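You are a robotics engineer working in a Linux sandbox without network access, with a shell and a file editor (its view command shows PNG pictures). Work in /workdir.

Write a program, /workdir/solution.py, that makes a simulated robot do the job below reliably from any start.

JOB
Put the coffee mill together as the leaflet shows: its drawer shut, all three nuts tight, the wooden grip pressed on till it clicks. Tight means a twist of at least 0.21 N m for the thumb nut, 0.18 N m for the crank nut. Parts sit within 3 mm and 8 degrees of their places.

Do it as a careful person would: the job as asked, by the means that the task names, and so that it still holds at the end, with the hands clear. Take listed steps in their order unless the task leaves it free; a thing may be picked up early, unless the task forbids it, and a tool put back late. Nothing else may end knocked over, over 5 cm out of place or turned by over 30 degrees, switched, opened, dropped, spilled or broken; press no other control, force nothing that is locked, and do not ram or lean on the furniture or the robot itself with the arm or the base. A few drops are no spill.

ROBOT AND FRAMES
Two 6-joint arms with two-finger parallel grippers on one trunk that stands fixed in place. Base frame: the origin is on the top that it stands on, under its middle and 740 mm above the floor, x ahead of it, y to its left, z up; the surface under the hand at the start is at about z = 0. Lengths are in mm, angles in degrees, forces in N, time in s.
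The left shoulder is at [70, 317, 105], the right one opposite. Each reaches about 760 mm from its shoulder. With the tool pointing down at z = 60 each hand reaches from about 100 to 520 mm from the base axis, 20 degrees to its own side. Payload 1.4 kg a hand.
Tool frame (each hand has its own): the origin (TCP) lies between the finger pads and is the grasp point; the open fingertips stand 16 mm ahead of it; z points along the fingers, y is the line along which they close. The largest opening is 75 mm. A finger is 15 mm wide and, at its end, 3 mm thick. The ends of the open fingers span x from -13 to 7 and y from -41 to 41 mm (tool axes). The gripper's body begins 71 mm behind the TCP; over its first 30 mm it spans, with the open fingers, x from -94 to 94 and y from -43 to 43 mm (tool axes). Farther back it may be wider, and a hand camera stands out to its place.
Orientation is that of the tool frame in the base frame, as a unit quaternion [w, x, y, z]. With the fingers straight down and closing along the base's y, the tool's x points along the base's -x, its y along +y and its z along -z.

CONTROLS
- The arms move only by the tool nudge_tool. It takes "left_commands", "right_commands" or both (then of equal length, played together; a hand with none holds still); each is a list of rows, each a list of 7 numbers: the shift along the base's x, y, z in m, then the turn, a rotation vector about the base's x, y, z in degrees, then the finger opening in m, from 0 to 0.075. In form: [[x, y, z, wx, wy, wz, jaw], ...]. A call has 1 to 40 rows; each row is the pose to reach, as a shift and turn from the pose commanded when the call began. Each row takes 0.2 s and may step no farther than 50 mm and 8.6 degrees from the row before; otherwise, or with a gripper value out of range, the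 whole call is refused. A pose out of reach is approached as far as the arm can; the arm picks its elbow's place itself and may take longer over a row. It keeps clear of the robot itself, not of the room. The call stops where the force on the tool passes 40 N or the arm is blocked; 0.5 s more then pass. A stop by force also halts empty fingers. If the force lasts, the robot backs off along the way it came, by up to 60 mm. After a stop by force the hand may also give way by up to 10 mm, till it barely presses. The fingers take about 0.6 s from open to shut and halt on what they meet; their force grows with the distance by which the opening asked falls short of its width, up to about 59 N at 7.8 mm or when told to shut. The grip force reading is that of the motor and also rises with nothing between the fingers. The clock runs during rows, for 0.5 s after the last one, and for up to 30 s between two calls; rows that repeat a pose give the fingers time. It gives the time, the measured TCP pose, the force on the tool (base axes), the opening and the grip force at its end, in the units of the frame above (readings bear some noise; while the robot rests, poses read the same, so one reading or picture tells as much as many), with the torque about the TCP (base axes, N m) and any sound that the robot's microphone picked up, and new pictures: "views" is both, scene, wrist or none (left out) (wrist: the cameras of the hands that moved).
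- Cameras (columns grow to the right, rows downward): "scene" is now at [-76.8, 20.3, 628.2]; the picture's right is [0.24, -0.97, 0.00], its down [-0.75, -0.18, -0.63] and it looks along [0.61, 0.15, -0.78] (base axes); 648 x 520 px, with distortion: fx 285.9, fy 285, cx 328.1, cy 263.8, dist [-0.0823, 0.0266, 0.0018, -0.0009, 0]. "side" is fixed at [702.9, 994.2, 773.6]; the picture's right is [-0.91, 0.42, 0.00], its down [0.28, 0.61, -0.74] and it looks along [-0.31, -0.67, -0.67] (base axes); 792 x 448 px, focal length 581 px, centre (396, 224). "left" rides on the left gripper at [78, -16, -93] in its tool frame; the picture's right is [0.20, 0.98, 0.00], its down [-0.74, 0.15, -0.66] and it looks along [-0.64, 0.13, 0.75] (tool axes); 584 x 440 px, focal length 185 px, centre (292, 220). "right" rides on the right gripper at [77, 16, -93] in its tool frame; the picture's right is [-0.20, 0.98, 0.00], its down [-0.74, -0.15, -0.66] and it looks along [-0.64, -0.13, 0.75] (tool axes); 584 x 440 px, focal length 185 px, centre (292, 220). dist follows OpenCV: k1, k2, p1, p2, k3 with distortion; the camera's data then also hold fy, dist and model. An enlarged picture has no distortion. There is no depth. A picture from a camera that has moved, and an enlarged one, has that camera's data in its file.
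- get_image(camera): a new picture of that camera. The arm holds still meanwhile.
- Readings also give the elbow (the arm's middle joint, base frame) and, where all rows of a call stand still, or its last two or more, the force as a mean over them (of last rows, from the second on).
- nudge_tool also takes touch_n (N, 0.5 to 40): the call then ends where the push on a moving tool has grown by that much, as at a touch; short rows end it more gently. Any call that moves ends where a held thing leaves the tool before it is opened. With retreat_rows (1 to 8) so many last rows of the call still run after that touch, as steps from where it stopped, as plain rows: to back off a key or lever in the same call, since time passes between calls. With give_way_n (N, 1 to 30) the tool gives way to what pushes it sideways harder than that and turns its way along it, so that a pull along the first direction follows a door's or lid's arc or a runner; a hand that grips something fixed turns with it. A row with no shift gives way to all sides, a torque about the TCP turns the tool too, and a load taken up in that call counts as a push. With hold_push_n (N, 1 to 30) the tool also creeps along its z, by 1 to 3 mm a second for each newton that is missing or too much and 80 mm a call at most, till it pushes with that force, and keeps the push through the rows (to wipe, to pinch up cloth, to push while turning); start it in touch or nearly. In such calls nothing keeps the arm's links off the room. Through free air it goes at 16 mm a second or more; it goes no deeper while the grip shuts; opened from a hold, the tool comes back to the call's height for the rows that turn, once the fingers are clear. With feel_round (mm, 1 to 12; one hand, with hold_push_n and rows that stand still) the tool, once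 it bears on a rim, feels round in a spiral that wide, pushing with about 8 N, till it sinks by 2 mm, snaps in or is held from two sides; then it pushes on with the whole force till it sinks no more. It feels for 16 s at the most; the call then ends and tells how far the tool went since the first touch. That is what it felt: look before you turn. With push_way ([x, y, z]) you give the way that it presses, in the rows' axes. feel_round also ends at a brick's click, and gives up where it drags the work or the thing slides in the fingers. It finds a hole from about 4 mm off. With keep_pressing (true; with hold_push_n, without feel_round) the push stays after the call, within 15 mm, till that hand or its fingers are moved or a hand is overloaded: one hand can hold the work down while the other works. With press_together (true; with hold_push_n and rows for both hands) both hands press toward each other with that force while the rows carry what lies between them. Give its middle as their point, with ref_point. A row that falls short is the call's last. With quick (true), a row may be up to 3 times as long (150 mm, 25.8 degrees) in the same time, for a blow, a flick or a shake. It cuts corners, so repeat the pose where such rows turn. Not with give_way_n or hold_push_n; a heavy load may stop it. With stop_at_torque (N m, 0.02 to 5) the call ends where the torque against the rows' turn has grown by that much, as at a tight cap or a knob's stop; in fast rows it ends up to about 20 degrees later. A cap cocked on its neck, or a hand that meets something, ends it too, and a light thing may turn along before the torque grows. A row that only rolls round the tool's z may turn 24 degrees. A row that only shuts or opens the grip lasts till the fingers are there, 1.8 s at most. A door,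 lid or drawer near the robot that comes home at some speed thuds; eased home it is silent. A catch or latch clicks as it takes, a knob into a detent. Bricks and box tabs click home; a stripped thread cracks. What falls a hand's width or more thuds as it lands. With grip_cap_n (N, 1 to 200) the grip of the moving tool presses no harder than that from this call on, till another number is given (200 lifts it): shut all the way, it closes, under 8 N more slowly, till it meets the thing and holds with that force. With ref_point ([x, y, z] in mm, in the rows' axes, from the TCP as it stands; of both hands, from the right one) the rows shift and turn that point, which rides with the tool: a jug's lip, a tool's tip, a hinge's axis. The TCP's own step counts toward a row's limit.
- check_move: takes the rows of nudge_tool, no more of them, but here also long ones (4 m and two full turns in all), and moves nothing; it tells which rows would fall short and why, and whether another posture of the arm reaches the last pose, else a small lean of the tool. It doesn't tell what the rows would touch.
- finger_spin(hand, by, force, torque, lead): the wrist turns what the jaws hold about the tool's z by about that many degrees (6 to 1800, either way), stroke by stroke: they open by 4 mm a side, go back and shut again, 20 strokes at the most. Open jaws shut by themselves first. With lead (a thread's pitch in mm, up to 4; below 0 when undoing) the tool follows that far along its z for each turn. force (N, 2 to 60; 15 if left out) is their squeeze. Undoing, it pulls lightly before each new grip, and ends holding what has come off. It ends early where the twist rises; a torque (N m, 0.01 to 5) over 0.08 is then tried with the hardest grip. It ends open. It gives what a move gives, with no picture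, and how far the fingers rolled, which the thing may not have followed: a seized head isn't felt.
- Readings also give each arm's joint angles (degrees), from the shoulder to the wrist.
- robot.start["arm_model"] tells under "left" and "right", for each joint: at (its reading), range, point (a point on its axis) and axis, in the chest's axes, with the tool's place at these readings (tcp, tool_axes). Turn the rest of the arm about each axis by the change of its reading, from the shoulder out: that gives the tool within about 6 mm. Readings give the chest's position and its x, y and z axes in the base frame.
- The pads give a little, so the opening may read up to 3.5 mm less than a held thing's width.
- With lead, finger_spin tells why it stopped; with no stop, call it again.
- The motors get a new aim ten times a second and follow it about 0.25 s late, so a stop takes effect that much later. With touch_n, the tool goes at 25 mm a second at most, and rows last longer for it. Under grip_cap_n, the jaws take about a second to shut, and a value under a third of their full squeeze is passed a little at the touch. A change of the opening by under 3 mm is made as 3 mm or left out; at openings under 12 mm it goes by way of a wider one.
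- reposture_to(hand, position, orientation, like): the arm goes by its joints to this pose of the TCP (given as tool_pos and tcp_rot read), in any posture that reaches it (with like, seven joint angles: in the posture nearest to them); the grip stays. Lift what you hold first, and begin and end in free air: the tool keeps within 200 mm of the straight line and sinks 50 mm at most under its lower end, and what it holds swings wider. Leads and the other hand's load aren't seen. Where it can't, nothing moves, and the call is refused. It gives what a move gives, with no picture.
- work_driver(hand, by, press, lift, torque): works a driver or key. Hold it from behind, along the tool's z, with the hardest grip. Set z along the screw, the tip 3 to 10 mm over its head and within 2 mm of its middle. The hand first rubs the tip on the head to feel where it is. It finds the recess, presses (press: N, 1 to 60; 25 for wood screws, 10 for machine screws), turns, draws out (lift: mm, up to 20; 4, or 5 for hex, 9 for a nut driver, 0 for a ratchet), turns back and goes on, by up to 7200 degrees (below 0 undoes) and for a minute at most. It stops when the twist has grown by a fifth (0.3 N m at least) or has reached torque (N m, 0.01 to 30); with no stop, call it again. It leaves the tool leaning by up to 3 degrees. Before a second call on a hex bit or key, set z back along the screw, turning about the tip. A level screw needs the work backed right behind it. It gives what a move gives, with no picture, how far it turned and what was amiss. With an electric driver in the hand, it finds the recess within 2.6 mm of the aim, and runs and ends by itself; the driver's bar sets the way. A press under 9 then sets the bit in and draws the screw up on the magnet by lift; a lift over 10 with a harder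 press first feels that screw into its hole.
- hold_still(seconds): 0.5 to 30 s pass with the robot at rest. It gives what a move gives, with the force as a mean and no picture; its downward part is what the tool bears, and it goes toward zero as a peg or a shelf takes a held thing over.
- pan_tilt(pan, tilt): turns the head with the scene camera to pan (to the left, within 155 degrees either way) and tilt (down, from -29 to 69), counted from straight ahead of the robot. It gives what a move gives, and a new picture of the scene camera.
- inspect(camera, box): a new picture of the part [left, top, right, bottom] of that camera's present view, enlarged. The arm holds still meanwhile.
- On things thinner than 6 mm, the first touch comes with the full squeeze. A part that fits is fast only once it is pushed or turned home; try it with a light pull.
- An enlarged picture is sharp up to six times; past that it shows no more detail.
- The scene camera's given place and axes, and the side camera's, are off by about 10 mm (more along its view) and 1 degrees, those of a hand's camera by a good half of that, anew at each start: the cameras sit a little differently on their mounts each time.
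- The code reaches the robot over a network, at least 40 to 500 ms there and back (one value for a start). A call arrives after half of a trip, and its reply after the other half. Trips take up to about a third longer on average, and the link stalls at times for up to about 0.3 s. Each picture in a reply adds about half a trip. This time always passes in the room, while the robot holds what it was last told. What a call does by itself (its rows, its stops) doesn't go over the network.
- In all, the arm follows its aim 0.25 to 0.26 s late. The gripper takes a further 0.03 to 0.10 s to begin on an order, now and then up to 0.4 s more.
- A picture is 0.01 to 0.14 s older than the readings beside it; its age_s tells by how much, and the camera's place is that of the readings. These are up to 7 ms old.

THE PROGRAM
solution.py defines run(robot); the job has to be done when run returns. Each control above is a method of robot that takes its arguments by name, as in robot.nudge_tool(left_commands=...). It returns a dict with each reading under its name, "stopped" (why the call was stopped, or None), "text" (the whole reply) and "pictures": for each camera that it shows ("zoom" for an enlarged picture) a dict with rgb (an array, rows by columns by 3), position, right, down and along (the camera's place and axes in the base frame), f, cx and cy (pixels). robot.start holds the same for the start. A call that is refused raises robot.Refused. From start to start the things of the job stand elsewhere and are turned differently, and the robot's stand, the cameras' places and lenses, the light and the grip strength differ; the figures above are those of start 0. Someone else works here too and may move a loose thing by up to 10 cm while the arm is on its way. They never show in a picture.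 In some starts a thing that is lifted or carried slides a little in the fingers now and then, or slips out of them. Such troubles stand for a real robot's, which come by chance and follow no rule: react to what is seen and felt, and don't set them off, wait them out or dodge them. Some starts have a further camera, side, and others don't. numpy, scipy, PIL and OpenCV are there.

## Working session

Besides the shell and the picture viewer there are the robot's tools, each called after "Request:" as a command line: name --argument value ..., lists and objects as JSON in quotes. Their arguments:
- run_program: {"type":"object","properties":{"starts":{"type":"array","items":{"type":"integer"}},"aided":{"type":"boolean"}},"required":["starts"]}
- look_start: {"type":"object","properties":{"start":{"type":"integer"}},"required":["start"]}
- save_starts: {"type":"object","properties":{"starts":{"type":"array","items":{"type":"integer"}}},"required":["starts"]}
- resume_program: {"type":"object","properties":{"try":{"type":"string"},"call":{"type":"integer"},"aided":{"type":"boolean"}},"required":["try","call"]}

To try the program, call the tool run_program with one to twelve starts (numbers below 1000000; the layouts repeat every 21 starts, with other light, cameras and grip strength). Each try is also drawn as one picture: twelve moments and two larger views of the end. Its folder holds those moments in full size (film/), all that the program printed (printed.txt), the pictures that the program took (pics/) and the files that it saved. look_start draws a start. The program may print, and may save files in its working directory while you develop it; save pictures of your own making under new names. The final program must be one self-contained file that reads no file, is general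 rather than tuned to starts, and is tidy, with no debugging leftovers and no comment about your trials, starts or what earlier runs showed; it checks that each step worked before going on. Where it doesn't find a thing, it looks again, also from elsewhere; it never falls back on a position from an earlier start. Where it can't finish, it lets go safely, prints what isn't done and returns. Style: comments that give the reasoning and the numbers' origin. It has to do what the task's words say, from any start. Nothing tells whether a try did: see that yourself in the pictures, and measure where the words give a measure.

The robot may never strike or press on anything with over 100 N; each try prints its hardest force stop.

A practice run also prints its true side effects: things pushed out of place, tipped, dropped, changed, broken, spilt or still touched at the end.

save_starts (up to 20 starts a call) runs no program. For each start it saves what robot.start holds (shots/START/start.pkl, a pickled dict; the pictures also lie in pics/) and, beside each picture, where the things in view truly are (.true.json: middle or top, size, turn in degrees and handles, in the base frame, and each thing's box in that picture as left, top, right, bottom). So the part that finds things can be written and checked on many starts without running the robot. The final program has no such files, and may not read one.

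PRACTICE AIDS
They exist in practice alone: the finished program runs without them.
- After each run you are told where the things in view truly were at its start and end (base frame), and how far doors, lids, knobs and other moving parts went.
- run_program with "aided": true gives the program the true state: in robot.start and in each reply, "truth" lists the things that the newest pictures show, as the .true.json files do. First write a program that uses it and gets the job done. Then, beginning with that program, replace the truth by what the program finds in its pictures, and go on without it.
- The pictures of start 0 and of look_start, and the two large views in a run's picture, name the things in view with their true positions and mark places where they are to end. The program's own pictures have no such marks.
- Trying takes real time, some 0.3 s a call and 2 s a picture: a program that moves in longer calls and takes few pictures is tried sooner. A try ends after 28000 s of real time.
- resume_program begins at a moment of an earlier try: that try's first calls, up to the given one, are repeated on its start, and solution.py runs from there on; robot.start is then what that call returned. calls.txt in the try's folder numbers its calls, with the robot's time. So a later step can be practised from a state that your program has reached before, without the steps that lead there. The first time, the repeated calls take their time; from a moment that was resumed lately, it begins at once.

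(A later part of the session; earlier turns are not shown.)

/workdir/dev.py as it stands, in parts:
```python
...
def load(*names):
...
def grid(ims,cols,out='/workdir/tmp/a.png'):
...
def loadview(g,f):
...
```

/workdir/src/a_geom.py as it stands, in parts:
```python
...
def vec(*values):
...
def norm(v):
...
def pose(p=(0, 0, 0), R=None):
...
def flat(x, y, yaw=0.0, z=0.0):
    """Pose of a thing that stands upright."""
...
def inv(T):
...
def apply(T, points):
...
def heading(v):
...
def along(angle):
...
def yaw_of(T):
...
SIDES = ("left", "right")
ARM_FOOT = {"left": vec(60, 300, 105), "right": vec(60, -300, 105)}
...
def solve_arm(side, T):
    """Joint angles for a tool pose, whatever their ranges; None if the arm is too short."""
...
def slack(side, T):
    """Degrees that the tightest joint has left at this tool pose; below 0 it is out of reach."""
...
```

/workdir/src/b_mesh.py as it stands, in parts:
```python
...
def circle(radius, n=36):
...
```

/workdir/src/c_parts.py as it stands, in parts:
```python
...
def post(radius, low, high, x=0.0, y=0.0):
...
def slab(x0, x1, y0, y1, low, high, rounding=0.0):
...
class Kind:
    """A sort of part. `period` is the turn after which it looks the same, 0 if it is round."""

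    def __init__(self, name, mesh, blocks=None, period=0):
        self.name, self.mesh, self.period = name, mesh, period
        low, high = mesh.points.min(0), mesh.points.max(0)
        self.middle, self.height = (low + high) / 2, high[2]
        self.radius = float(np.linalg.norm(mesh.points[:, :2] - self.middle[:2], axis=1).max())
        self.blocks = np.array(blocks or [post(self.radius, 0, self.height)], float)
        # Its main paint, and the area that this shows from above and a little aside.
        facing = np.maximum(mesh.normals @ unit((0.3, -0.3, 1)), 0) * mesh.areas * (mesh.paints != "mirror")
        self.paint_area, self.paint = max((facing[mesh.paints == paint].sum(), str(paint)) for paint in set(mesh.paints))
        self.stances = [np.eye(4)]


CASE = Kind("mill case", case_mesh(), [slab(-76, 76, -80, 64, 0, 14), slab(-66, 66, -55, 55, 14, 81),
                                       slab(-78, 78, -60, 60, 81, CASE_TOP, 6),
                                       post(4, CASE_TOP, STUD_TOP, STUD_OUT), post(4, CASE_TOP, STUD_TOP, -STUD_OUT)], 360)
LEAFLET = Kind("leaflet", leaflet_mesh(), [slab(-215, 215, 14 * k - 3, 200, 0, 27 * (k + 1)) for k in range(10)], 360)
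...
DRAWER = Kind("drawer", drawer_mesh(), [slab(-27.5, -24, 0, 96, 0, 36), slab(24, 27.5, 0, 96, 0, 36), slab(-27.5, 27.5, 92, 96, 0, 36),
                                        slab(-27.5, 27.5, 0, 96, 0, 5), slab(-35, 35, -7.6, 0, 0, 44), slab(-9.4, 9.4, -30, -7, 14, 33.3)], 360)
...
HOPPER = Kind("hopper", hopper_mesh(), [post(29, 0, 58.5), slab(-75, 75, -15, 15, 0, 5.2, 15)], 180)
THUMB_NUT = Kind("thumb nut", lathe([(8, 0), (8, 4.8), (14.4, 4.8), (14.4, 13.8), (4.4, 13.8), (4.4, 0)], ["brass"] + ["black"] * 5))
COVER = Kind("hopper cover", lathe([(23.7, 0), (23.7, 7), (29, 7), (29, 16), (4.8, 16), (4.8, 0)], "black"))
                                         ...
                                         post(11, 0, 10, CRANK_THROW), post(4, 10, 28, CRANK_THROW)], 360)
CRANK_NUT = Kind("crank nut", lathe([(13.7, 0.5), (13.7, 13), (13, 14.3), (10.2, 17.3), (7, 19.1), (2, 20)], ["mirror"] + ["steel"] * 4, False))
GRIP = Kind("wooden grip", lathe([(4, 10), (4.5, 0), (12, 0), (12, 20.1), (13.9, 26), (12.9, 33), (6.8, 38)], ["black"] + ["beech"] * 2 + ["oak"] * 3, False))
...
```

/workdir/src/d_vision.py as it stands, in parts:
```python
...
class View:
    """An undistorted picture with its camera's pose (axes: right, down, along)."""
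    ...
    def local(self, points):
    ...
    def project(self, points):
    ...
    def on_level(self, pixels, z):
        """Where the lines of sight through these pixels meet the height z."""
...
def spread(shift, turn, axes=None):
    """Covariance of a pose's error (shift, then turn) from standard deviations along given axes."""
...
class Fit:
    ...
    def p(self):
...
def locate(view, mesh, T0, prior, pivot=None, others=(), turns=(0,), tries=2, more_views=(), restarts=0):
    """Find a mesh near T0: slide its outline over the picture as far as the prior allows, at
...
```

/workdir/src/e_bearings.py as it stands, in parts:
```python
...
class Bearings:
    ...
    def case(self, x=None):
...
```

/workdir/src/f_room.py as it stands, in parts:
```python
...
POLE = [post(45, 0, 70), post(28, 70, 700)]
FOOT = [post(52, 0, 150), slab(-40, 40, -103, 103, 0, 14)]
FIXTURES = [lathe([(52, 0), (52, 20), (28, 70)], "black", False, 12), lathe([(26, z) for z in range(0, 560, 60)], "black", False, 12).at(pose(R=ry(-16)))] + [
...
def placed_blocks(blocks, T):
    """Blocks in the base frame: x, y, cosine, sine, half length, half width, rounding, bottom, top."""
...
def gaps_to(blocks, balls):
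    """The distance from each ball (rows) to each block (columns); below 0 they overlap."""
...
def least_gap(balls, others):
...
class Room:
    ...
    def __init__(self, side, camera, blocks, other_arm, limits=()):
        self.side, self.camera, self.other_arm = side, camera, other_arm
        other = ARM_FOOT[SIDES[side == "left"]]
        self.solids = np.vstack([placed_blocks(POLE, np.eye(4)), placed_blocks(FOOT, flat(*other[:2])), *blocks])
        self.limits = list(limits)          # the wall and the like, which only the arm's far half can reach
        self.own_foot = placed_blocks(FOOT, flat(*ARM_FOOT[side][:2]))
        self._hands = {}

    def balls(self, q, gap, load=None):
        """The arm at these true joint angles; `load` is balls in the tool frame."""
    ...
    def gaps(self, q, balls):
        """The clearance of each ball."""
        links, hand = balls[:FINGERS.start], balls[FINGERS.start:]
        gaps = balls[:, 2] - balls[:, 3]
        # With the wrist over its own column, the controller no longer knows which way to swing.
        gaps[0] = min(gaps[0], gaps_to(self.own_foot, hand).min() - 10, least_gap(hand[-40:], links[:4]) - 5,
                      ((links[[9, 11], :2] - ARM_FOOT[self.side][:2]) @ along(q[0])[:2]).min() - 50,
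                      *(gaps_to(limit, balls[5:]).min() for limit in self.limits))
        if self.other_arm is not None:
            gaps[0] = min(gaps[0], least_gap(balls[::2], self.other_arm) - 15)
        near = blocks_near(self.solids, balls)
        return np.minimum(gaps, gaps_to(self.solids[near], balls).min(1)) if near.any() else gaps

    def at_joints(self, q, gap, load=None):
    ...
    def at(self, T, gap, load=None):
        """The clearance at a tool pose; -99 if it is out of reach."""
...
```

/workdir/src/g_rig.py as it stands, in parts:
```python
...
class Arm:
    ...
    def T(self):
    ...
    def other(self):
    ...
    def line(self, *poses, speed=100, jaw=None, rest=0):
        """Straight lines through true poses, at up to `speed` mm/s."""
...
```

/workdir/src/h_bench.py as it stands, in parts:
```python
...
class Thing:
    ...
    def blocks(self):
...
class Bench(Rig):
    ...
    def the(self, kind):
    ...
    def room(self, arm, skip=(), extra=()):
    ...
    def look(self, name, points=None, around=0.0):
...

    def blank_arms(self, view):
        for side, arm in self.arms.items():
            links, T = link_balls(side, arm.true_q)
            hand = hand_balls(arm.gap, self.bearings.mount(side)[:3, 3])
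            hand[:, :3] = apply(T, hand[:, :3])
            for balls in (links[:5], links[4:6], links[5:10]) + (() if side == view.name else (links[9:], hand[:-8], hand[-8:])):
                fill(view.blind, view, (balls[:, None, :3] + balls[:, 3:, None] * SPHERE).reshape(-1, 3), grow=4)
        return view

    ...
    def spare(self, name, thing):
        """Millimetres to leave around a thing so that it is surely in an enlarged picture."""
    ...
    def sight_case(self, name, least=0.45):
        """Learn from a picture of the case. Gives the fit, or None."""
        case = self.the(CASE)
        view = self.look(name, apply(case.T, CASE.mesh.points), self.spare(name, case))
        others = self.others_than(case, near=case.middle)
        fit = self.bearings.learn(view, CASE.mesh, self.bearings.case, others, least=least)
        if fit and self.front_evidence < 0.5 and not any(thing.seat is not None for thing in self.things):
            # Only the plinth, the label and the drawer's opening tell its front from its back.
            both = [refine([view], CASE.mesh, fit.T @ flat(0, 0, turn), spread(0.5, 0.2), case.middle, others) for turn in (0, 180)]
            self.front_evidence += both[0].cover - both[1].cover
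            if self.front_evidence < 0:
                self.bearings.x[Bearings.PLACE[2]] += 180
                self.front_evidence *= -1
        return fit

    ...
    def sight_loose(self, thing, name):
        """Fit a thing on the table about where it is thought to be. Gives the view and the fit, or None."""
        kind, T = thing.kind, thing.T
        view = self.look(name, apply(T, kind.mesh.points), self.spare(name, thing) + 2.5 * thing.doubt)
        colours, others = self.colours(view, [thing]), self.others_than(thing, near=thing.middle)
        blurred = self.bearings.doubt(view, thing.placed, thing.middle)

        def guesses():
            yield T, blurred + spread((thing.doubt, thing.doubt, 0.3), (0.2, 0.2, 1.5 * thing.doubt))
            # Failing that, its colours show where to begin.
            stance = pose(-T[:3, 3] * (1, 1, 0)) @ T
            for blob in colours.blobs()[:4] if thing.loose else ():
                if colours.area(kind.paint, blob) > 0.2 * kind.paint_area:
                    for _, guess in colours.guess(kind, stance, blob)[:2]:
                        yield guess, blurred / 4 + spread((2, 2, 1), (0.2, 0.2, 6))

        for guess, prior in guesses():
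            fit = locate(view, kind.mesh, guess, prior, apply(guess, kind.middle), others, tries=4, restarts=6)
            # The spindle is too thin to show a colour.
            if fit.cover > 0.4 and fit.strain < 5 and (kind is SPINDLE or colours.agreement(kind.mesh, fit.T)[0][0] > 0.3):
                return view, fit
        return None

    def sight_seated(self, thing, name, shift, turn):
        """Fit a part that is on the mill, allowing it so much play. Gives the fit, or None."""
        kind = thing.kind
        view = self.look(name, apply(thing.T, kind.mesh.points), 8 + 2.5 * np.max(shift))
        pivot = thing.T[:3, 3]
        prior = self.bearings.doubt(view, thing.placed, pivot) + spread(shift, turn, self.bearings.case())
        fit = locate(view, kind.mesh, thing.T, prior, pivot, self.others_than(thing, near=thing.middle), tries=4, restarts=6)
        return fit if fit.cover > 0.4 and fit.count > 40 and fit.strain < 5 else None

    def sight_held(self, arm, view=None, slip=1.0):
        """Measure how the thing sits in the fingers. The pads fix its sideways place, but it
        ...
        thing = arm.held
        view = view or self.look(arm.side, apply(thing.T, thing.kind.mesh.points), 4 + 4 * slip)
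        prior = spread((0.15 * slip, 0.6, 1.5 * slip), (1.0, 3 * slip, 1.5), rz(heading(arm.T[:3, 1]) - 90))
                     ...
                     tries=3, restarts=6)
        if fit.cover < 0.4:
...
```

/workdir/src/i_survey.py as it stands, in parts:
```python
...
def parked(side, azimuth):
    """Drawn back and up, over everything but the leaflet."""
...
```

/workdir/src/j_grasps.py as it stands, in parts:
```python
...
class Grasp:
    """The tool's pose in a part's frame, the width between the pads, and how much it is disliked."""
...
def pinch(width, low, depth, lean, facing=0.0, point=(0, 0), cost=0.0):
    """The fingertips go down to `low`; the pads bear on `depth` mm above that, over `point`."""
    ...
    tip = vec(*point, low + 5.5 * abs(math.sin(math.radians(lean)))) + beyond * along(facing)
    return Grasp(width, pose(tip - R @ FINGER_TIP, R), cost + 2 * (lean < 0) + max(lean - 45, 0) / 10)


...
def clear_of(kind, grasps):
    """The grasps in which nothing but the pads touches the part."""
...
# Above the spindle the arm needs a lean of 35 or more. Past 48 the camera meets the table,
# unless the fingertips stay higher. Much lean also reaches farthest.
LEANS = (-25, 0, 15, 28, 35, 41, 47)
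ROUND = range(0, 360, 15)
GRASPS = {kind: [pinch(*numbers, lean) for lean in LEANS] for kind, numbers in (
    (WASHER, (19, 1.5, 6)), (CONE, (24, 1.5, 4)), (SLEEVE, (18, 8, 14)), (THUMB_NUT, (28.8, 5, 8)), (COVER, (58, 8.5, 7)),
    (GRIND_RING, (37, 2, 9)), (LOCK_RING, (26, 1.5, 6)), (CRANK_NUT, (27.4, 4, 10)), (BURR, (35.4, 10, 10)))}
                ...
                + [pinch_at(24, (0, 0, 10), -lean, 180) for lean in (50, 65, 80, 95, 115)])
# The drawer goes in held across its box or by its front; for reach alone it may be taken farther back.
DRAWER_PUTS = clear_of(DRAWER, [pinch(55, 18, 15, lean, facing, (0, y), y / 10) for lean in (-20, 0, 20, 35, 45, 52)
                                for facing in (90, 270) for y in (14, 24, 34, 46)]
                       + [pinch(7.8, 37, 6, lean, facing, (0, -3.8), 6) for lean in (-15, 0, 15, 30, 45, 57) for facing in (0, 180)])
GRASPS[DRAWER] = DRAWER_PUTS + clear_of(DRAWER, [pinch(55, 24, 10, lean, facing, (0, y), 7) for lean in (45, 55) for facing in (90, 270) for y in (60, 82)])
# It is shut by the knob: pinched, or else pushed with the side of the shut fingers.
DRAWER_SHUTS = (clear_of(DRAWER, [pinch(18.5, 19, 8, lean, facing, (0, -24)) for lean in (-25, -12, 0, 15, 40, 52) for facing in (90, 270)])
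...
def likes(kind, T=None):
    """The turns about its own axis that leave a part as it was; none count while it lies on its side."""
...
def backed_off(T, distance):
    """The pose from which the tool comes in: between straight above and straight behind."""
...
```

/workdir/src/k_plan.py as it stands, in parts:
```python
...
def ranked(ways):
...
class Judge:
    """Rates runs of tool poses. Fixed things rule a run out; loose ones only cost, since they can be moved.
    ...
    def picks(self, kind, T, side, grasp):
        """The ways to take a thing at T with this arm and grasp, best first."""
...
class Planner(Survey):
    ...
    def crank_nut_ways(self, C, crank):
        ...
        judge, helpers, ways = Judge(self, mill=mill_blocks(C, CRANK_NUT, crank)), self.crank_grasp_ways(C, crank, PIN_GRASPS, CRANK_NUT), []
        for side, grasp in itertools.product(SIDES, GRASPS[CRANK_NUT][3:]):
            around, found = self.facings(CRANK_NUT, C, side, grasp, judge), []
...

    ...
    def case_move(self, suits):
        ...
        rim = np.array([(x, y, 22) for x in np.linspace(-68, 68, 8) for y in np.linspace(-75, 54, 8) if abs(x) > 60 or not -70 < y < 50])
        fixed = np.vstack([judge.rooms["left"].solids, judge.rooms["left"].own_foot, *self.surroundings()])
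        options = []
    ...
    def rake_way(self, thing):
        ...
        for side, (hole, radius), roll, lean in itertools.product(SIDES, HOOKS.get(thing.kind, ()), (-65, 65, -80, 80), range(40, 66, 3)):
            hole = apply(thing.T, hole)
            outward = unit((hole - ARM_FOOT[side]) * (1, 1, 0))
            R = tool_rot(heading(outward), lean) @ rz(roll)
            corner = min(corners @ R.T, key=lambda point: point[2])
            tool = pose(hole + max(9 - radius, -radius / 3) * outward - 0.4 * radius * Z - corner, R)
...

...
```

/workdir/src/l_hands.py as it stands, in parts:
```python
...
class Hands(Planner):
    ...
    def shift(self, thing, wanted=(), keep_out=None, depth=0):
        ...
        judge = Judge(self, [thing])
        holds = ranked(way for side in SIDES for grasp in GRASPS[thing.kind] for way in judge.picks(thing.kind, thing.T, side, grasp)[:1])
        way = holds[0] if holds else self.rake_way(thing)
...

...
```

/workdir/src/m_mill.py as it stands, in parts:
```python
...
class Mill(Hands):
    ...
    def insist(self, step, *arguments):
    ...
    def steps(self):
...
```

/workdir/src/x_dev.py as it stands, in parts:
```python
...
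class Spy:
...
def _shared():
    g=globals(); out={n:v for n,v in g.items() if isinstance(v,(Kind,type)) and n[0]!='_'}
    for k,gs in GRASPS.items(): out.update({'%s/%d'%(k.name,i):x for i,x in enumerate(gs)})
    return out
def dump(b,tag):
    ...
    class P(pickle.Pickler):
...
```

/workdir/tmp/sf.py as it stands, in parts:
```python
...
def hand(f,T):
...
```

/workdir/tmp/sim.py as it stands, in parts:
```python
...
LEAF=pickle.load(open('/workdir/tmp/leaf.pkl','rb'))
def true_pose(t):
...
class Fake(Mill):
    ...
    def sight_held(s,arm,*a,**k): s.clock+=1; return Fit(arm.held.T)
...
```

```bash
cd /workdir && python3 -c "
import json,math
L=json.load(open('layouts.json'))
for k,v in L.items():
    out=[]
    for t in v:
        c=t['centre']; d=min(math.hypot(c[0]-60,c[1]-y) for y in(300,-300))
        if d<190 or math.hypot(c[0],c[1])<170: out.append((t['name'],c[:2],round(d)))
    print(k,out)
print([ (t['name'],t['centre'][:2]) for t in L['10']])
"; cat > tmp/t.py <<'EOF'
from tmp.fake import *
from dev import loadview
import cv2
def shrunk(v,k):
    d=dict(rgb=cv2.resize(v.rgb,None,fx=k,fy=k,interpolation=cv2.INTER_AREA),f=v.f*k,cx=(v.centre[0]+.5)*k,cy=(v.centre[1]+.5)*k)
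    w=View(d,v.camera); w.hiders=v.hiders; return w
for kind,ids in ((THUMB_NUT,(144,153,154,155,161,162,163,158,166)),(CRANK_NUT,(202,210))):
  for i in ids:
    v=loadview(g,'runs/031_start13/v%03d.pkl'%i); c=v.on_level(v.size/2,10)
    Ts=[T for n,T in v.d['things'] if n==kind.name]; T=min(Ts,key=lambda T:norm(v.project(T[:3,3])-v.size/2))
    s='%s %d px/mm %.1f:'%(kind.name,i,v.f/v.local(T[:3,3])[2])
    for k in (1,.6,.45,.33):
        f=locate(shrunk(v,k),kind.mesh,T,spread((2,2,1.5),(.5,.5,1)),tries=4,restarts=6); s+=' %.2f n%d %s'%(f.cover,f.count,f.step[:3].round(1))
    print(s)
EOF
./py tmp/t.py
```

```text
0 [('mill case', [239.0, 362.0], 189), ('crank nut', [131.0, 175.0], 144)]
1 [('outer burr', [166.0, 411.0], 153), ('cone burr', [138.0, 272.0], 83), ('lock ring', [154.0, 194.0], 142), ('wooden crank grip', [240.0, 263.0], 184)]
2 [('cone burr', [246.0, 301.0], 186), ('thumb nut', [97.0, 132.0], 172)]
3 [('thrust washer', [96.0, 166.0], 139), ('crank arm', [168.0, 246.0], 121)]
4 [('cone burr', [139.0, -15.0], 296), ('lock ring', [170.0, -240.0], 125)]
5 [('wooden crank grip', [112.0, -168.0], 142)]
6 [('cone burr', [154.0, 236.0], 114), ('lock ring', [70.0, -84.0], 216), ('wooden crank grip', [139.0, -51.0], 261)]
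7 [('crank arm', [194.0, 274.0], 136)]
8 [('lock ring', [183.0, -191.0], 164), ('crank nut', [117.0, 15.0], 291)]
9 [('cone burr', [180.0, 214.0], 148), ('lock ring', [149.0, -15.0], 299), ('crank arm', [199.0, 408.0], 176)]
10 [('thrust washer', [34.0, 183.0], 120), ('thumb nut', [100.0, -46.0], 257), ('crank nut', [132.0, 24.0], 285), ('wooden crank grip', [216.0, 318.0], 157)]
11 [('thrust washer', [210.0, 245.0], 160), ('wooden crank grip', [136.0, 8.0], 302)]
12 [('grounds drawer', [190.0, 404.0], 166), ('hopper cover', [181.0, 203.0], 155), ('lock ring', [204.0, -266.0], 148)]
13 [('lock ring', [131.0, 128.0], 186), ('crank arm', [217.0, 332.0], 160), ('thumb nut', [139.0, -9.0], 302), ('wooden crank grip', [145.0, 230.0], 110)]
14 [('spindle sleeve', [78.0, -30.0], 271), ('notched grind ring', [237.0, -306.0], 177)]
15 [('thrust washer', [151.0, -195.0], 139), ('cone burr', [75.0, -164.0], 137), ('spindle sleeve', [17.0, -140.0], 166), ('thumb nut', [137.0, -268.0], 83), ('wooden crank grip', [128.0, -36.0], 273)]
16 [('crank arm', [184.0, 281.0], 125)]
17 [('spindle sleeve', [133.0, -2.0], 307), ('thumb nut', [214.0, 236.0], 167)]
18 []
19 [('spindle sleeve', [79.0, -18.0], 283), ('thumb nut', [139.0, -172.0], 150)]
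[('mill case', [331.0, 238.0]), ('grounds drawer', [452.0, 366.0]), ('outer burr', [374.0, 457.0]), ('steel spindle', [327.0, 37.0]), ('thrust washer', [34.0, 183.0]), ('cone burr', [249.0, 115.0]), ('spindle sleeve', [194.0, 55.0]), ('red hopper', [567.0, 468.0]), ('hopper cover', [630.0, 394.0]), ('notched grind ring', [289.0, -111.0]), ('lock ring', [238.0, -34.0]), ('crank arm', [458.0, 521.0]), ('thumb nut', [214.0, 158.0]), ('thumb nut', [100.0, -46.0]), ('crank nut', [132.0, 24.0]), ('wooden crank grip', [216.0, 318.0])]
thumb nut 144 px/mm 6.9: 0.42 n280 [-1.  -1.2  3.4] 0.57 n369 [-0.9 -1.4  2.9] 0.66 n276 [-0.9 -1.4  3. ] 0.73 n203 [-1.  -1.4  2.8]
thumb nut 153 px/mm 6.9: 0.42 n495 [-0.4 -1.6  2.2] 0.58 n282 [-0.6 -1.2  2.9] 0.67 n276 [-0.6 -1.2  2.9] 0.72 n201 [-0.7 -1.2  2.8]
thumb nut 154 px/mm 8.5: 0.40 n459 [0.5 0.1 1.3] 0.51 n262 [0.4 0.4 1.7] 0.59 n266 [0.4 0.5 1.8] 0.68 n231 [0.3 0.5 1.8]
thumb nut 155 px/mm 8.5: 0.38 n456 [ 0. -0.  0.] 0.49 n263 [-0.  -0.4  0.6] 0.57 n262 [-0.  -0.4  0.5] 0.64 n229 [-0.1 -0.4  0.5]
thumb nut 161 px/mm 7.4: 0.47 n254 [-1.1 -1.   1.9] 0.60 n254 [-1.4 -0.8  2.1] 0.66 n249 [-0.4 -0.3  1.5] 0.71 n182 [-0.2 -0.3  1.3]
thumb nut 162 px/mm 8.7: 0.43 n257 [1.4 1.2 0.7] 0.52 n257 [-0.4  0.7  1.2] 0.57 n256 [-2.   0.2  1.7] 0.60 n207 [-0.5  0.6  1.3]
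thumb nut 163 px/mm 8.7: 0.38 n256 [ 1.1  0.3 -0.3] 0.51 n383 [-2.5 -1.5  0.5] 0.52 n258 [-0.7 -0.2  0.2] 0.62 n213 [-4.1 -1.1  1.1]
thumb nut 158 px/mm 7.6: 0.33 n483 [ 0.7 -0.  -0.3] 0.44 n388 [ 0.6 -0.3  0.3] 0.52 n273 [ 0.6 -0.5  0.5] 0.55 n215 [ 0.5 -0.7  0.9]
thumb nut 166 px/mm 8.4: 0.45 n475 [-1.4 -1.2  2. ] 0.57 n271 [-1.6 -0.8  2.2] 0.63 n296 [-1.5 -0.9  2.2] 0.69 n218 [-1.2 -1.1  2. ]
crank nut 202 px/mm 7.1: 0.33 n400 [-0.3 -0.3  1. ] 0.43 n282 [-1.6 -0.1  1.8] 0.48 n212 [-1.1 -0.3  1.5] 0.54 n155 [-0.7 -0.5  1.2]
crank nut 210 px/mm 7.1: 0.33 n400 [-1.5 -0.   2.5] 0.41 n279 [-0.9 -0.3  2.1] 0.46 n210 [-0.2 -0.5  1.8] 0.54 n154 [ 0.2 -0.7  1.5]
```

```bash
cd /workdir && cat > tmp/e1.py <<'EOF'
from tmp.ed import *
sub('c_parts','''    """A sort of part. `period` is the turn after which it looks the same, 0 if it is round."""

    def __init__(self, name, mesh, blocks=None, period=0):
        self.name, self.mesh, self.period = name, mesh, period
''','''    """A sort of part. `period` is the turn after which it looks the same, 0 if it is round. A knurled
    part is pictured with a `margin` around it, so that its ridges stay within a pixel of its round mesh."""

    def __init__(self, name, mesh, blocks=None, period=0, margin=0):
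        self.name, self.mesh, self.period, self.margin = name, mesh, period, margin
''')
sub('c_parts','''["brass"] + ["black"] * 5))''','''["brass"] + ["black"] * 5), margin=50)''')
sub('c_parts','''["mirror"] + ["steel"] * 4, False))''','''["mirror"] + ["steel"] * 4, False), margin=60)''')
sub('h_bench','''    def blank_arms(self, view):''','''    def look_at(self, thing, name, around):
        return self.look(name, apply(thing.T, thing.kind.mesh.points), max(around, thing.kind.margin))

    def blank_arms(self, view):''')
sub('h_bench','self.look(name, apply(case.T, CASE.mesh.points), self.spare(name, case))','self.look_at(case, name, self.spare(name, case))')
sub('h_bench','self.look(name, apply(T, kind.mesh.points), self.spare(name, thing) + 2.5 * thing.doubt)','self.look_at(thing, name, self.spare(name, thing) + 2.5 * thing.doubt)')
sub('h_bench','self.look(name, apply(thing.T, kind.mesh.points), 8 + 2.5 * np.max(shift))','self.look_at(thing, name, 8 + 2.5 * np.max(shift))')
sub('h_bench','view or self.look(arm.side, apply(thing.T, thing.kind.mesh.points), 4 + 4 * slip)','self.look_at(thing, arm.side, 4 + 4 * slip)')
sub('h_bench','def sight_held(self, arm, view=None, slip=1.0):','def sight_held(self, arm, slip=1.0):')
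EOF
./py tmp/e1.py; grep -H "rake" tmp/sim*.txt | cut -c1-120 | awk '{print $1,$3,$7,$8,$9}' | uniq -c | head -30; cat tmp/sim.py | cut -c1-220
```

```text
"""Kinematic dry run of the whole job with perfect sight."""
from tmp.fake import *
import traceback
LEAF=pickle.load(open('/workdir/tmp/leaf.pkl','rb'))
def true_pose(t):
    k,off=NAMES[t['name']]
    if k is GRIP: return flat(*t['centre'][:2],t['yaw'])@pose(-apply(GRIP.stances[0],GRIP.middle)*(1,1,0))@GRIP.stances[0]
    return flat(*t['centre'][:2],t['yaw'],t['foot_top_z'][0])@pose((*off,0))
OUT=[]
def say(*a): OUT.append(' '.join(map(str,a))); V and print(*a,flush=True)
class Fake(Mill):
    def __init__(s,k,jig=0):
        T,table,start,mounts=LEAF[k]; s.robot=None; s.arms={x:Arm(x,s) for x in SIDES}; s.take(start); s.bearings=Bearings(mounts); s.things=[]; s.table=table; s.clock=0; s.width={}; s.refuted=[]
        rng=np.random.default_rng(jig); G=flat(*rng.normal(0,6,2),rng.normal(0,1)) if jig else np.eye(4)
        for t in L[str(k)]:
            th=Thing(NAMES[t['name']][0],G@true_pose(t),s); s.things.append(th)
            if th.kind is CASE: s.bearings.forget_case(th.lying,1,1)
            if th.kind is SPINDLE: s.things.append(Thing(BLOCK,flat(*th.lying[:2,3],yaw_of(th.lying)),s))
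        s.things.append(Thing(LEAFLET,T,s))
    def survey(s):
        for arm in s.arms.values():
            arm.line(shifted(arm.T,20*Z)); arm.follow([arm.true_q,solve_arm(arm.side,parked(arm.side,arm.q[0]))],rest=1)
        s.park()
    def check_things(s): s.clock+=1.5
    def find_case(s,name): s.clock+=1; return True
    def sight_loose(s,t,name): s.clock+=1; return (None,Fit(t.T))
    def lay(s,*a): pass
    def sight_seated(s,t,*a): s.clock+=1; return Fit(t.T)
    def sight_held(s,arm,*a,**k): s.clock+=1; return Fit(arm.held.T)
    def close_on(s,arm,grasp,*a): s.width[arm.side]=grasp.width; return Mill.close_on(s,arm,grasp,*a)
    def reach_crank(s,way): s.width[way.side]=way.grasp.width; say('      crank hold',D(way),'crank %.0f'%s.crank); return Mill.reach_crank(s,way)
    def rake(s,t,way): s.width[way.side]=0; say('      RAKE',t.kind.name,D(way)); Mill.rake(s,t,way)
    def stroked(s,nut,arm,helper,k): pass
    def screw(s,nut,way,helper=None): say('      screw',D(way)); s.turns=0; s.span=way.extra; Mill.screw(s,nut,way,helper)
    def take_thing(s,t,way): say('      take',t.kind.name,D(way),t.middle[:2]); Mill.take_thing(s,t,way)
    def put_down(s,arm,way): say('      PUT DOWN',arm.held.kind.name,way.goal[:2,3]); Mill.put_down(s,arm,way)
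    def slide_case(s,way): say('      SLIDE',D(way),s.bearings.case()[:2,3],round(yaw_of(s.bearings.case())),'->',way.goal[:2,3],round(yaw_of(way.goal))); Mill.slide_case(s,way)
    def swing_crank(s,g,b): say('      SWING %.0f'%s.crank,g); Mill.swing_crank(s,g,b)
    def troubled(s,t): say('   TROUBLE',t,[f.name for f in traceback.extract_tb(t.__traceback__)][1:])
def D(x): return '(%s lean %.0f sc %.0f %s)'%(x.side,math.degrees(math.acos(np.clip(-x.grasp.tool[2,2],-1,1))),x.score,x.extra if np.isscalar(x.extra) else '')
def play(self,aims,jaws=None,pressing=False,**o):
    b=self.rig; jaws=np.broadcast_to(self.jaw if jaws is None else jaws,len(aims)); b.clock+=0.2*len(aims)+0.8; prev=self.aim; f=3 if o.get('quick') else 1
    who=[x.name for x in traceback.extract_stack()][-5:-1]
    for A in aims:
        d,a=apart(prev,A); prev=A
        if d>50*f or a>8.6*f: say('   STEP TOO LONG',round(d),round(a,1),who)
        if slack(self.side,A)<-4 : say('   REACH',round(slack(self.side,A)),who); break
    self.aim=self.read=aims[-1]; self.q=solve_arm(self.side,self.aim); self.jaw=float(jaws[-1])
    if self.jaw>self.gap or self.jaw>b.width.get(self.side,0): self.gap=self.jaw
    else: self.gap=max(b.width.get(self.side,0)-1,0)
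    self.twist=0.05
    if o.get('quick'): b.turns+=b.span/360; self.twist=0.4 if b.turns>6 else 0.05
    other=self.other; g=least_gap(b.arm_balls(self.side,self.true_q,self.gap),b.arm_balls(other.side,other.true_q,other.gap))
    if g<0: say('   ARMS TOUCH',round(g),who)
    return dict(text='click')
Arm.play=play
g['print']=lambda *a:None
def go(k,jig=0):
    OUT.clear(); b=Fake(k,jig); t0=time.process_time(); ok=True
    for step in b.steps():
        say('  ',step[0],'%.0fs cpu %.0f'%(b.clock,time.process_time()-t0))
        try: b.insist(*step[1:])
        except Trouble as e: say('FAILED',step[0],e); ok=False; break
        except Exception: say('CRASH',traceback.format_exc()); ok=False; break
    if ok: b.stand_clear()
    txt='\n'.join(OUT); open(f'/workdir/tmp/sim{k}.txt','w').write(txt+'\n')
    print(k,'OK' if ok else OUT[-1][-600:],'sim %.0f cpu %.0f'%(b.clock,time.process_time()-t0),{w:txt.count(w) for w in ('PUT DOWN','RAKE','SLIDE','SWING','TROUBLE','TOO LONG','REACH','TOUCH') if w in txt},flush=True)
    return b
V=False
if __name__=='__main__':
    V=len(sys.argv)==2
    for k in sys.argv[1:]: go(*map(int,k.split(':')))
```

```bash
cd /workdir && cat > tmp/e1.py <<'EOF'
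from tmp.ed import *
sub('f_room','''FOOT = [post(52, 0, 150), slab(-40, 40, -103, 103, 0, 14)]''','''FOOT = [post(52, 0, 150), slab(-39, 39, -102, 102, 0, 11)]''')
sub('f_room','''        other = ARM_FOOT[SIDES[side == "left"]]
        self.solids = np.vstack([placed_blocks(POLE, np.eye(4)), placed_blocks(FOOT, flat(*other[:2])), *blocks])
''','''        own, other = (placed_blocks(FOOT, flat(*ARM_FOOT[name][:2])) for name in (side, SIDES[side == "left"]))
        self.column, self.solids = own[:1], np.vstack([placed_blocks(POLE, np.eye(4)), own[1:], other, *blocks])
''')
sub('f_room','''        self.own_foot = placed_blocks(FOOT, flat(*ARM_FOOT[side][:2]))
''','')
sub('f_room','gaps_to(self.own_foot, hand)','gaps_to(self.column, hand)')
sub('k_plan','judge.rooms["left"].own_foot','judge.rooms["left"].column')
sub('j_grasps','''unless the fingertips stay higher. Much lean also reaches farthest.
LEANS = (-25, 0,''','''unless the fingertips stay higher. Much lean also reaches farthest; leaning back reaches nearest.
LEANS = (-40, -25, 0,''')
sub('j_grasps','cost + 2 * (lean < 0) + max','cost + max(-lean, 0) / 10 + max')
sub('k_plan','GRASPS[CRANK_NUT][3:]','GRASPS[CRANK_NUT][4:]')
sub('k_plan','''            hole = apply(thing.T, hole)
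''','''            hole = apply(thing.T, hole)
            if norm(hole - ARM_FOOT[side]) < 600:
                continue
''')
EOF
./py tmp/e1.py; sed -n '/def rake_way/,/return best/p' src/k_plan.py | head -12; (./py tmp/sim.py 10 1 15 2 > tmp/o1.txt & ./py tmp/sim.py 3 5 9 14 > tmp/o2.txt; wait); cat tmp/o1.txt tmp/o2.txt | cut -c1-250
```

```text
    def rake_way(self, thing):
        """With the hand rolled over, the camera no longer limits the lean and the arm reaches some 40 mm
        farther. A corner of the shut fingers then drops into a hole and draws the thing in by `extra`."""
        judge, ways = Judge(self, [thing]), []
        corners = np.array([(x, y, FINGER_TIP[2]) for x in (-5.5, 5.4) for y in (-2.9, 2.9)])
        for side, (hole, radius), roll, lean in itertools.product(SIDES, HOOKS.get(thing.kind, ()), (-65, 65, -80, 80), range(40, 66, 3)):
            hole = apply(thing.T, hole)
            if norm(hole - ARM_FOOT[side]) < 600:
                continue
            outward = unit((hole - ARM_FOOT[side]) * (1, 1, 0))
            R = tool_rot(heading(outward), lean) @ rz(roll)
            corner = min(corners @ R.T, key=lambda point: point[2])
10 OK sim 985 cpu 14 {'PUT DOWN': 2}
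1 OK sim 1115 cpu 33 {'PUT DOWN': 4, 'SLIDE': 2}
15 FAILED tighten the second thumb nut the thumb nut is out of reach sim 501 cpu 13 {'RAKE': 1, 'SLIDE': 1, 'TROUBLE': 6}
2 FAILED find the parts there is no free path sim 48 cpu 0 {'TROUBLE': 6}
3 FAILED put the drawer in there is no free path sim 94 cpu 24 {'PUT DOWN': 2, 'TROUBLE': 6}
5 FAILED put the drawer in the drawer is out of reach sim 56 cpu 2 {'PUT DOWN': 1, 'TROUBLE': 6}
9 FAILED press the wooden grip on the wooden grip is out of reach sim 941 cpu 16 {'PUT DOWN': 2, 'TROUBLE': 6}
14 FAILED bring the case within reach the wooden grip is out of reach sim 125 cpu 18 {'PUT DOWN': 2, 'TROUBLE': 6}
```

```bash
cd /workdir && cat > tmp/map.py <<'EOF'
import sys; argv=sys.argv[1:]; sys.argv=sys.argv[:1]
from tmp.sim import *
import cv2
def topmap(b,title='',S=0.5):
    im=np.full((int(950*S),int(1500*S),3),255,np.uint8); P=lambda p:(int((750-p[1])*S),int((800-p[0])*S))
    if b.table is not None: cv2.polylines(im,[np.array([P(p) for p in b.table])],True,(0,160,0),1)
    def blk(B,col):
        for x,y,c,s,a,w,r,lo,hi in B:
            pts=[vec(x,y)+np.array([[c,-s],[s,c]])@(vec(sx*a,sy*w)+r*along(90*k+t)[:2]) for k,(sx,sy) in enumerate(((1,1),(-1,1),(-1,-1),(1,-1))) for t in (0,30,60,90)]
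            cv2.polylines(im,[np.array([P(p) for p in pts])],True,col,1)
    blk(placed_blocks(POLE,np.eye(4)),(90,90,90))
    for f in ARM_FOOT.values(): blk(placed_blocks(FOOT,flat(*f[:2])),(90,90,90)); cv2.circle(im,P(f),int(690*S),(220,220,220))
    for t in b.things:
        blk(t.blocks()[:1] if t.kind is LEAFLET else t.blocks(),(200,0,0) if t.loose else (0,0,200)); cv2.putText(im,t.kind.name.split()[-1][:4],tuple(np.add(P(t.middle),(6,-4)).tolist()),0,0.35,(0,0,0))
        if t.kind is GRIP: cv2.line(im,P(t.middle),P(t.middle+40*t.T[:3,2]),(0,0,255))
        if t.kind is LEAFLET: cv2.line(im,P(apply(t.T,(-210,0,0))),P(apply(t.T,(210,0,0))),(255,0,255),2)
    cv2.putText(im,title,(5,15),0,0.5,(0,0,0)); return im
if __name__=='__main__':
    dev.grid([topmap(Fake(int(k)),k) for k in argv],2)
EOF
./py tmp/map.py 2 3 5 9 14 15; for k in 2 3 5 9 14 15; do grep -B3 -m1 TROUBLE tmp/sim$k.txt | cut -c1-200; done
```

```text
   find the parts 0s cpu 0
   TROUBLE there is no free path ['survey', 'park', 'travel']
      take crank arm (right lean 35 sc 19 ) [168.   246.01]
      PUT DOWN crank arm [439.39 -25.61]
      take drawer (left lean 15 sc 13 ) [231.5  569.94]
   TROUBLE there is no free path ['insert_drawer', 'travel']
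   put the drawer in 12s cpu 0
      take outer burr (left lean 28 sc 19 ) [498.  63.]
      PUT DOWN outer burr [415. 300.]
   TROUBLE the drawer is out of reach ['insert_drawer', 'fetch', 'shift']
      crank hold (right lean 90 sc 15 ) crank 90
      screw (left lean 35 sc 43 110)
   press the wooden grip on 916s cpu 14
   TROUBLE the wooden grip is out of reach ['fit_grip', 'put_on', 'fetch', 'shift']
   bring the case within reach 86s cpu 2
      take outer burr (left lean 15 sc 20 ) [340. 125.]
      PUT DOWN outer burr [365. 300.]
   TROUBLE the wooden grip is out of reach ['place_case', 'clear', 'shift']
      take thumb nut (right lean 41 sc 19 ) [267.  15.]
      screw (right lean 41 sc 28 70)
   tighten the second thumb nut 482s cpu 11
   TROUBLE the thumb nut is out of reach ['fasten_thumb_nut', 'fasten', 'put_on', 'fetch', 'shift']
```

View /workdir/tmp/a.png

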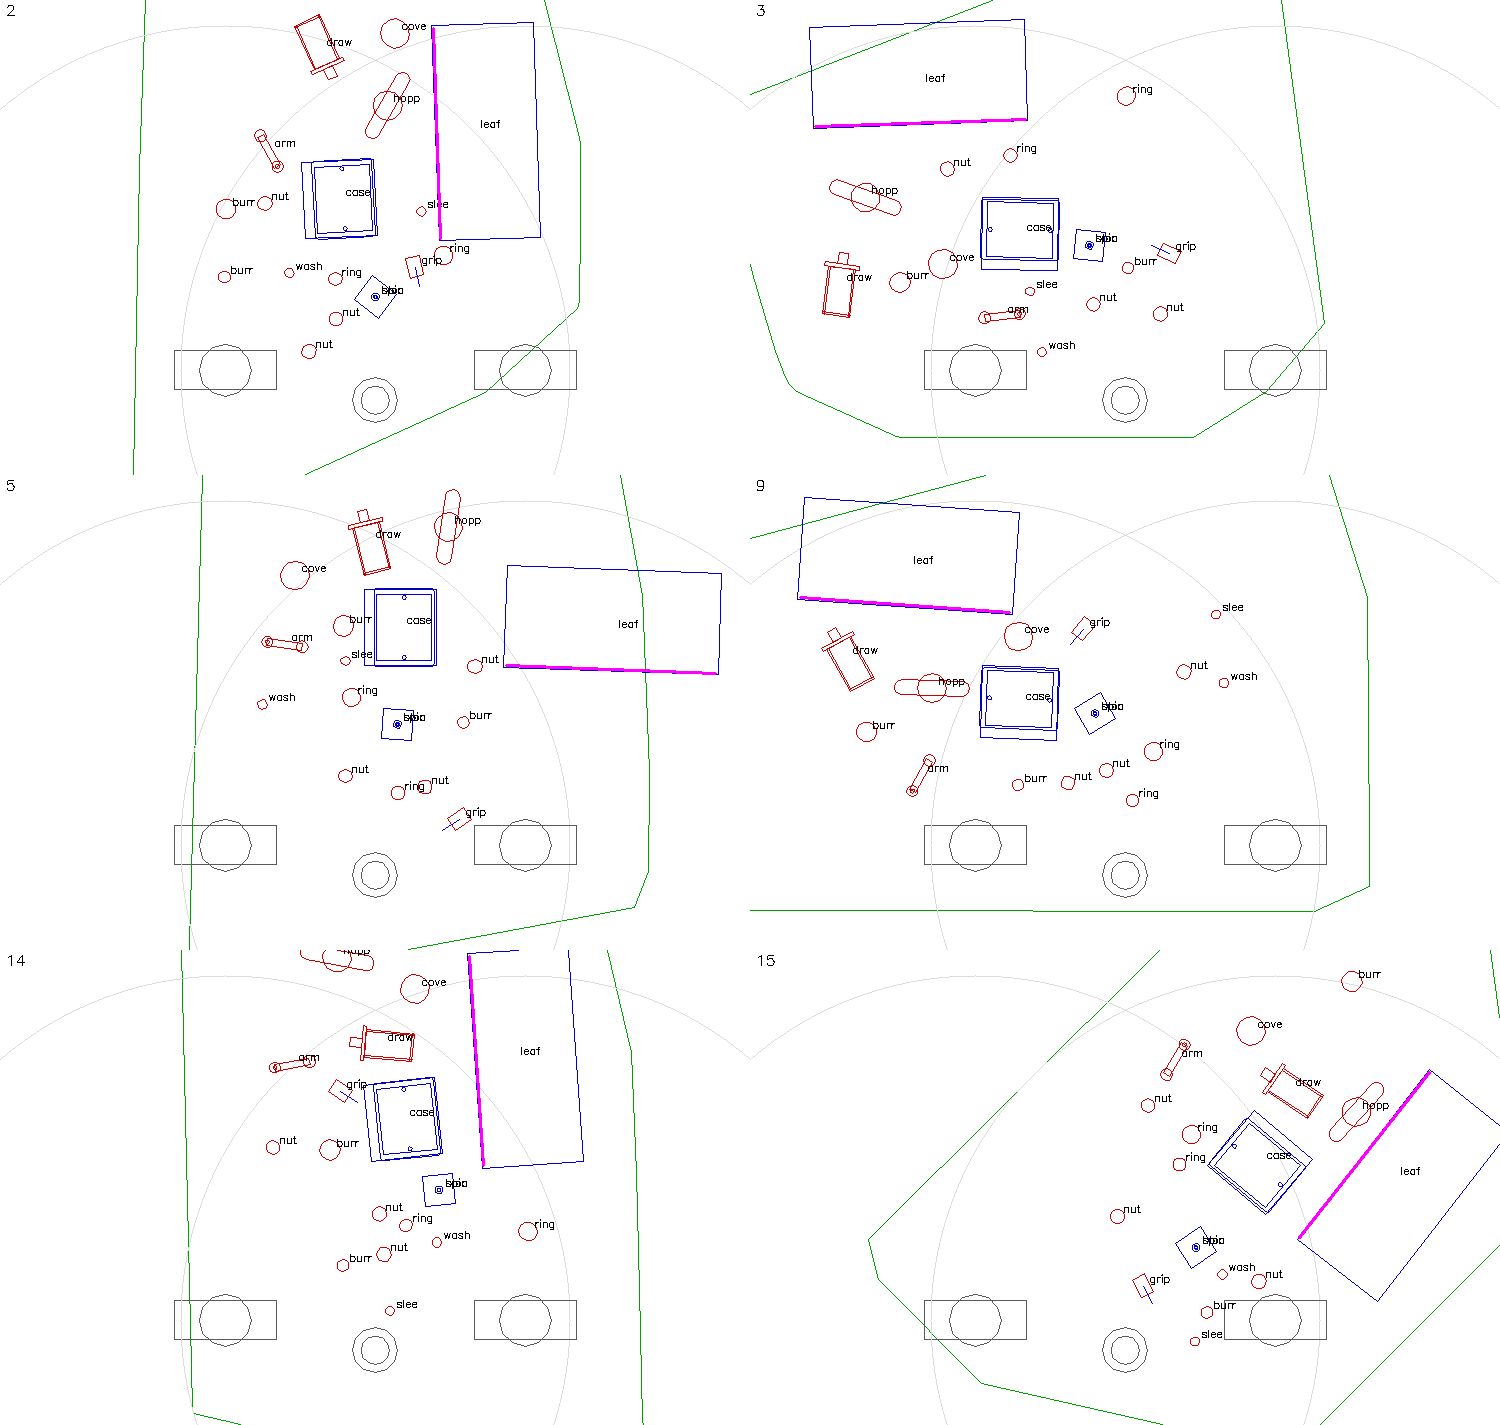

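```bash
cd /workdir && cat > tmp/why.py <<'EOF'
import sys; argv=sys.argv[1:]; sys.argv=sys.argv[:1]
from tmp.sim import *
def why(b,thing,grasps=None,n=3):
    J=Judge(b,[thing]); out=[]
    for side in SIDES:
        res=[]
        for gi,gr in enumerate(grasps or GRASPS[thing.kind]):
            for turn in likes(thing.kind,thing.T):
                tool=thing.T@turn@gr.tool; ps=[tool,backed_off(tool,40)]; sl=min(slack(side,T) for T in ps)
                if sl<1: res.append((-200+sl,gi,'slack')); continue
                gs=[J.rooms[side].gaps(q,J.rooms[side].balls(q,gr.opening)) for q in [solve_arm(side,T) for T in ps]]; gp=np.min(gs,0)
                res.append((round(gp.min(),1),gi,'ball %d/%d'%(gp.argmin(),len(gp)),round(heading(-tool[:3,0]))))
        print('  ',side,sorted(res,key=lambda r:-r[0])[:n])
def upto(k,n):
    b=Fake(k)
    for st in b.steps()[:n]: b.insist(*st[1:])
    return b
EOF
cat > tmp/t.py <<'EOF'
from tmp.why import *
rel=lambda k: inv(true_pose(L[str(k)][0]))@LEAF[k][0]
for k in range(20): r=rel(k); print(k,r[:2,3].round(),round(yaw_of(r)),end=' | ')
print()
b=Fake(2)
for a in b.arms.values():
    q=solve_arm(a.side,parked(a.side,a.q[0])); r=b.room(a); B=r.balls(q,75); print(a.side,a.T[:3,3],a.q[0],r.at_joints(q,75),r.gaps(q,B).argmin(),[round(r.at(parked(a.side,np.sign(ARM_FOOT[a.side][1])*z),75)) for z in (5,18,32,-10,-25,-40,48)])
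b=Fake(15); why(b,[t for t in b.things if t.kind is THUMB_NUT and t.T[0,3]<150][0])
for k in (9,14): b=Fake(k); why(b,b.the(GRIP))
EOF
./py tmp/t.py
```

```text
0 [-321. -380.] 103 | 1 [138.  97.] -84 | 2 [-121.  194.] -1 | 3 [-203.  210.] 3 | 4 [-183.  191.] 12 | 5 [ 84. 414.] 88 | 6 [-164.  200.] 9 | 7 [-162.  189.] 10 | 8 [ 226. -216.] -161 | 9 [-236.  179.] -2 | 10 [-183.  141.] 27 | 11 [-132.  254.] -9 | 12 [  66. -220.] 174 | 13 [-155.  230.] -9 | 14 [-101.  150.] -2 | 15 [-151. -153.] 92 | 16 [-219.  190.] 2 | 17 [-263.  164.] 13 | 18 [ 230. -160.] -174 | 19 [-210.  220.] -6 | 
left [398.06 297.6  131.49] -0.25429820751087706 1.1949388530806218 0 [1, 1, 1, 1, 1, 1, 1]
right [ 293.27 -376.31  130.59] -15.48225680165832 1.1949388530805791 0 [1, -6, -45, 1, 1, 1, -78]
   left [(np.float64(-11.3), 7, 'ball 168/169', -141), (np.float64(-14.2), 7, 'ball 126/169', -96), (np.float64(-16.7), 6, 'ball 126/169', -111)]
   right [(np.float64(-3.5), 1, 'ball 0/169', -21), (np.float64(-8.7), 2, 'ball 0/169', -21), (np.float64(-9.1), 1, 'ball 126/169', -36)]
   left [(np.float64(-22.4), 8, 'ball 168/169', -39), (np.float64(-23.7), 7, 'ball 168/169', -39), (-251.7522554058415, 1, 'slack')]
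   right [(-299.0, 0, 'slack'), (-299.0, 1, 'slack'), (-299.0, 2, 'slack')]
   left [(-299.0, 0, 'slack'), (-299.0, 1, 'slack'), (-299.0, 2, 'slack')]
   right [(np.float64(-30.8), 7, 'ball 168/169', 56), (-246.9598635363436, 1, 'slack'), (-247.49128951388852, 0, 'slack')]
```

```bash
cd /workdir && cat > tmp/e1.py <<'EOF'
from tmp.ed import *
cut('f_room','''        # With the wrist over its own column''','''        if self.other_arm is not None''','''        # With the wrist over its own column, the controller no longer knows which way to swing.
        own = min(gaps_to(self.column, hand).min() - 3, least_gap(hand[-40:], links[:4]),
                  ((links[[9, 11], :2] - ARM_FOOT[self.side][:2]) @ along(q[0])[:2]).min() - 50)
        # The controller itself keeps the arm off the robot, so a third of the margin does there.
        gaps[0] = min(gaps[0], 3 * own, *(gaps_to(limit, balls[5:]).min() for limit in self.limits))
''')
sub('j_grasps','LEANS = (-40, -25, 0,','LEANS = (-33, -20, 0,')
cut('j_grasps','# The drawer goes in held','# It is shut by the knob','''# The drawer goes in held across its box or, less firmly, by its front.
GRASPS[DRAWER] = clear_of(DRAWER, [pinch(55, 18, 15, lean, facing, (0, y), y / 10) for lean in (-20, 0, 20, 35, 45, 52)
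                                   for facing in (90, 270) for y in (14, 24, 34, 46)]
                          + [pinch(7.8, 37, 6, lean, facing, (0, -3.8), 6) for lean in (-15, 0, 15, 30, 45, 57) for facing in (0, 180)])
# Grasps that only serve to put a part elsewhere: the drawer by its back, the grip by its ends.
SHIFTS = {DRAWER: clear_of(DRAWER, [pinch(55, 24, 10, lean, facing, (0, y), 7) for lean in (45, 55) for facing in (90, 270) for y in (60, 82)]),
          GRIP: [Grasp(38, inv(GRIP.stances[0]) @ pinch(38, 7, 12, lean, facing, (19, 0)).tool, 8, 50) for lean in LEANS for facing in (90, 270)]}
''')
sub('k_plan','DRAWER_PUTS','GRASPS[DRAWER]')
sub('l_hands','''        holds = ranked(way for side in SIDES for grasp in GRASPS[thing.kind] for way in judge.picks(thing.kind, thing.T, side, grasp)[:1])''','''        holds = ranked(way for side in SIDES for grasp in GRASPS[thing.kind] + SHIFTS.get(thing.kind, [])
                       for way in judge.picks(thing.kind, thing.T, side, grasp)[:1])''')
sub('x_dev',"for i,x in enumerate(gs)})","for i,x in enumerate(gs+SHIFTS.get(k,[]))})")
import pickle
from tmp.why import *
rel=lambda k: inv(true_pose(L[str(k)][0]))@LEAF[k][0]
T=true_pose(L['5'][0])@rel(14)@pose((0,15,0)); LEAF[5]=(T,)+tuple(LEAF[5][1:]); pickle.dump(LEAF,open('/workdir/tmp/leaf.pkl','wb'))
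EOF
./py tmp/e1.py;  cat > simall <<'EOF'
#!/bin/bash
cd /workdir; A=(); B=(); i=0; for k in "$@"; do if ((i%2)); then B+=($k); else A+=($k); fi; i=$((i+1)); done
./py tmp/sim.py "${A[@]}" "" > tmp/o1.txt 2>/dev/null & ./py tmp/sim.py "${B[@]}" "" > tmp/o2.txt 2>/dev/null; wait; cat tmp/o1.txt tmp/o2.txt | sort -n | cut -c1-200
EOF
chmod +x simall; ./simall 2 3 5 9 14 15 10 1
```

```text
1 OK sim 1090 cpu 32 {'PUT DOWN': 3, 'SLIDE': 2}
2 FAILED put the drawer in the drawer is out of reach sim 53 cpu 2 {'PUT DOWN': 1, 'TROUBLE': 6}
3 OK sim 1110 cpu 17 {'PUT DOWN': 3, 'TROUBLE': 1}
5 FAILED put the drawer in the drawer is out of reach sim 55 cpu 2 {'PUT DOWN': 1, 'TROUBLE': 6}
9 OK sim 999 cpu 17 {'PUT DOWN': 3}
10 OK sim 977 cpu 15 {'PUT DOWN': 2}
14 FAILED put the hopper on the hopper is out of reach sim 362 cpu 10 {'PUT DOWN': 3, 'SLIDE': 1, 'TROUBLE': 6}
15 OK sim 1197 cpu 21 {'PUT DOWN': 2, 'RAKE': 1, 'SLIDE': 1, 'TROUBLE': 1}
```

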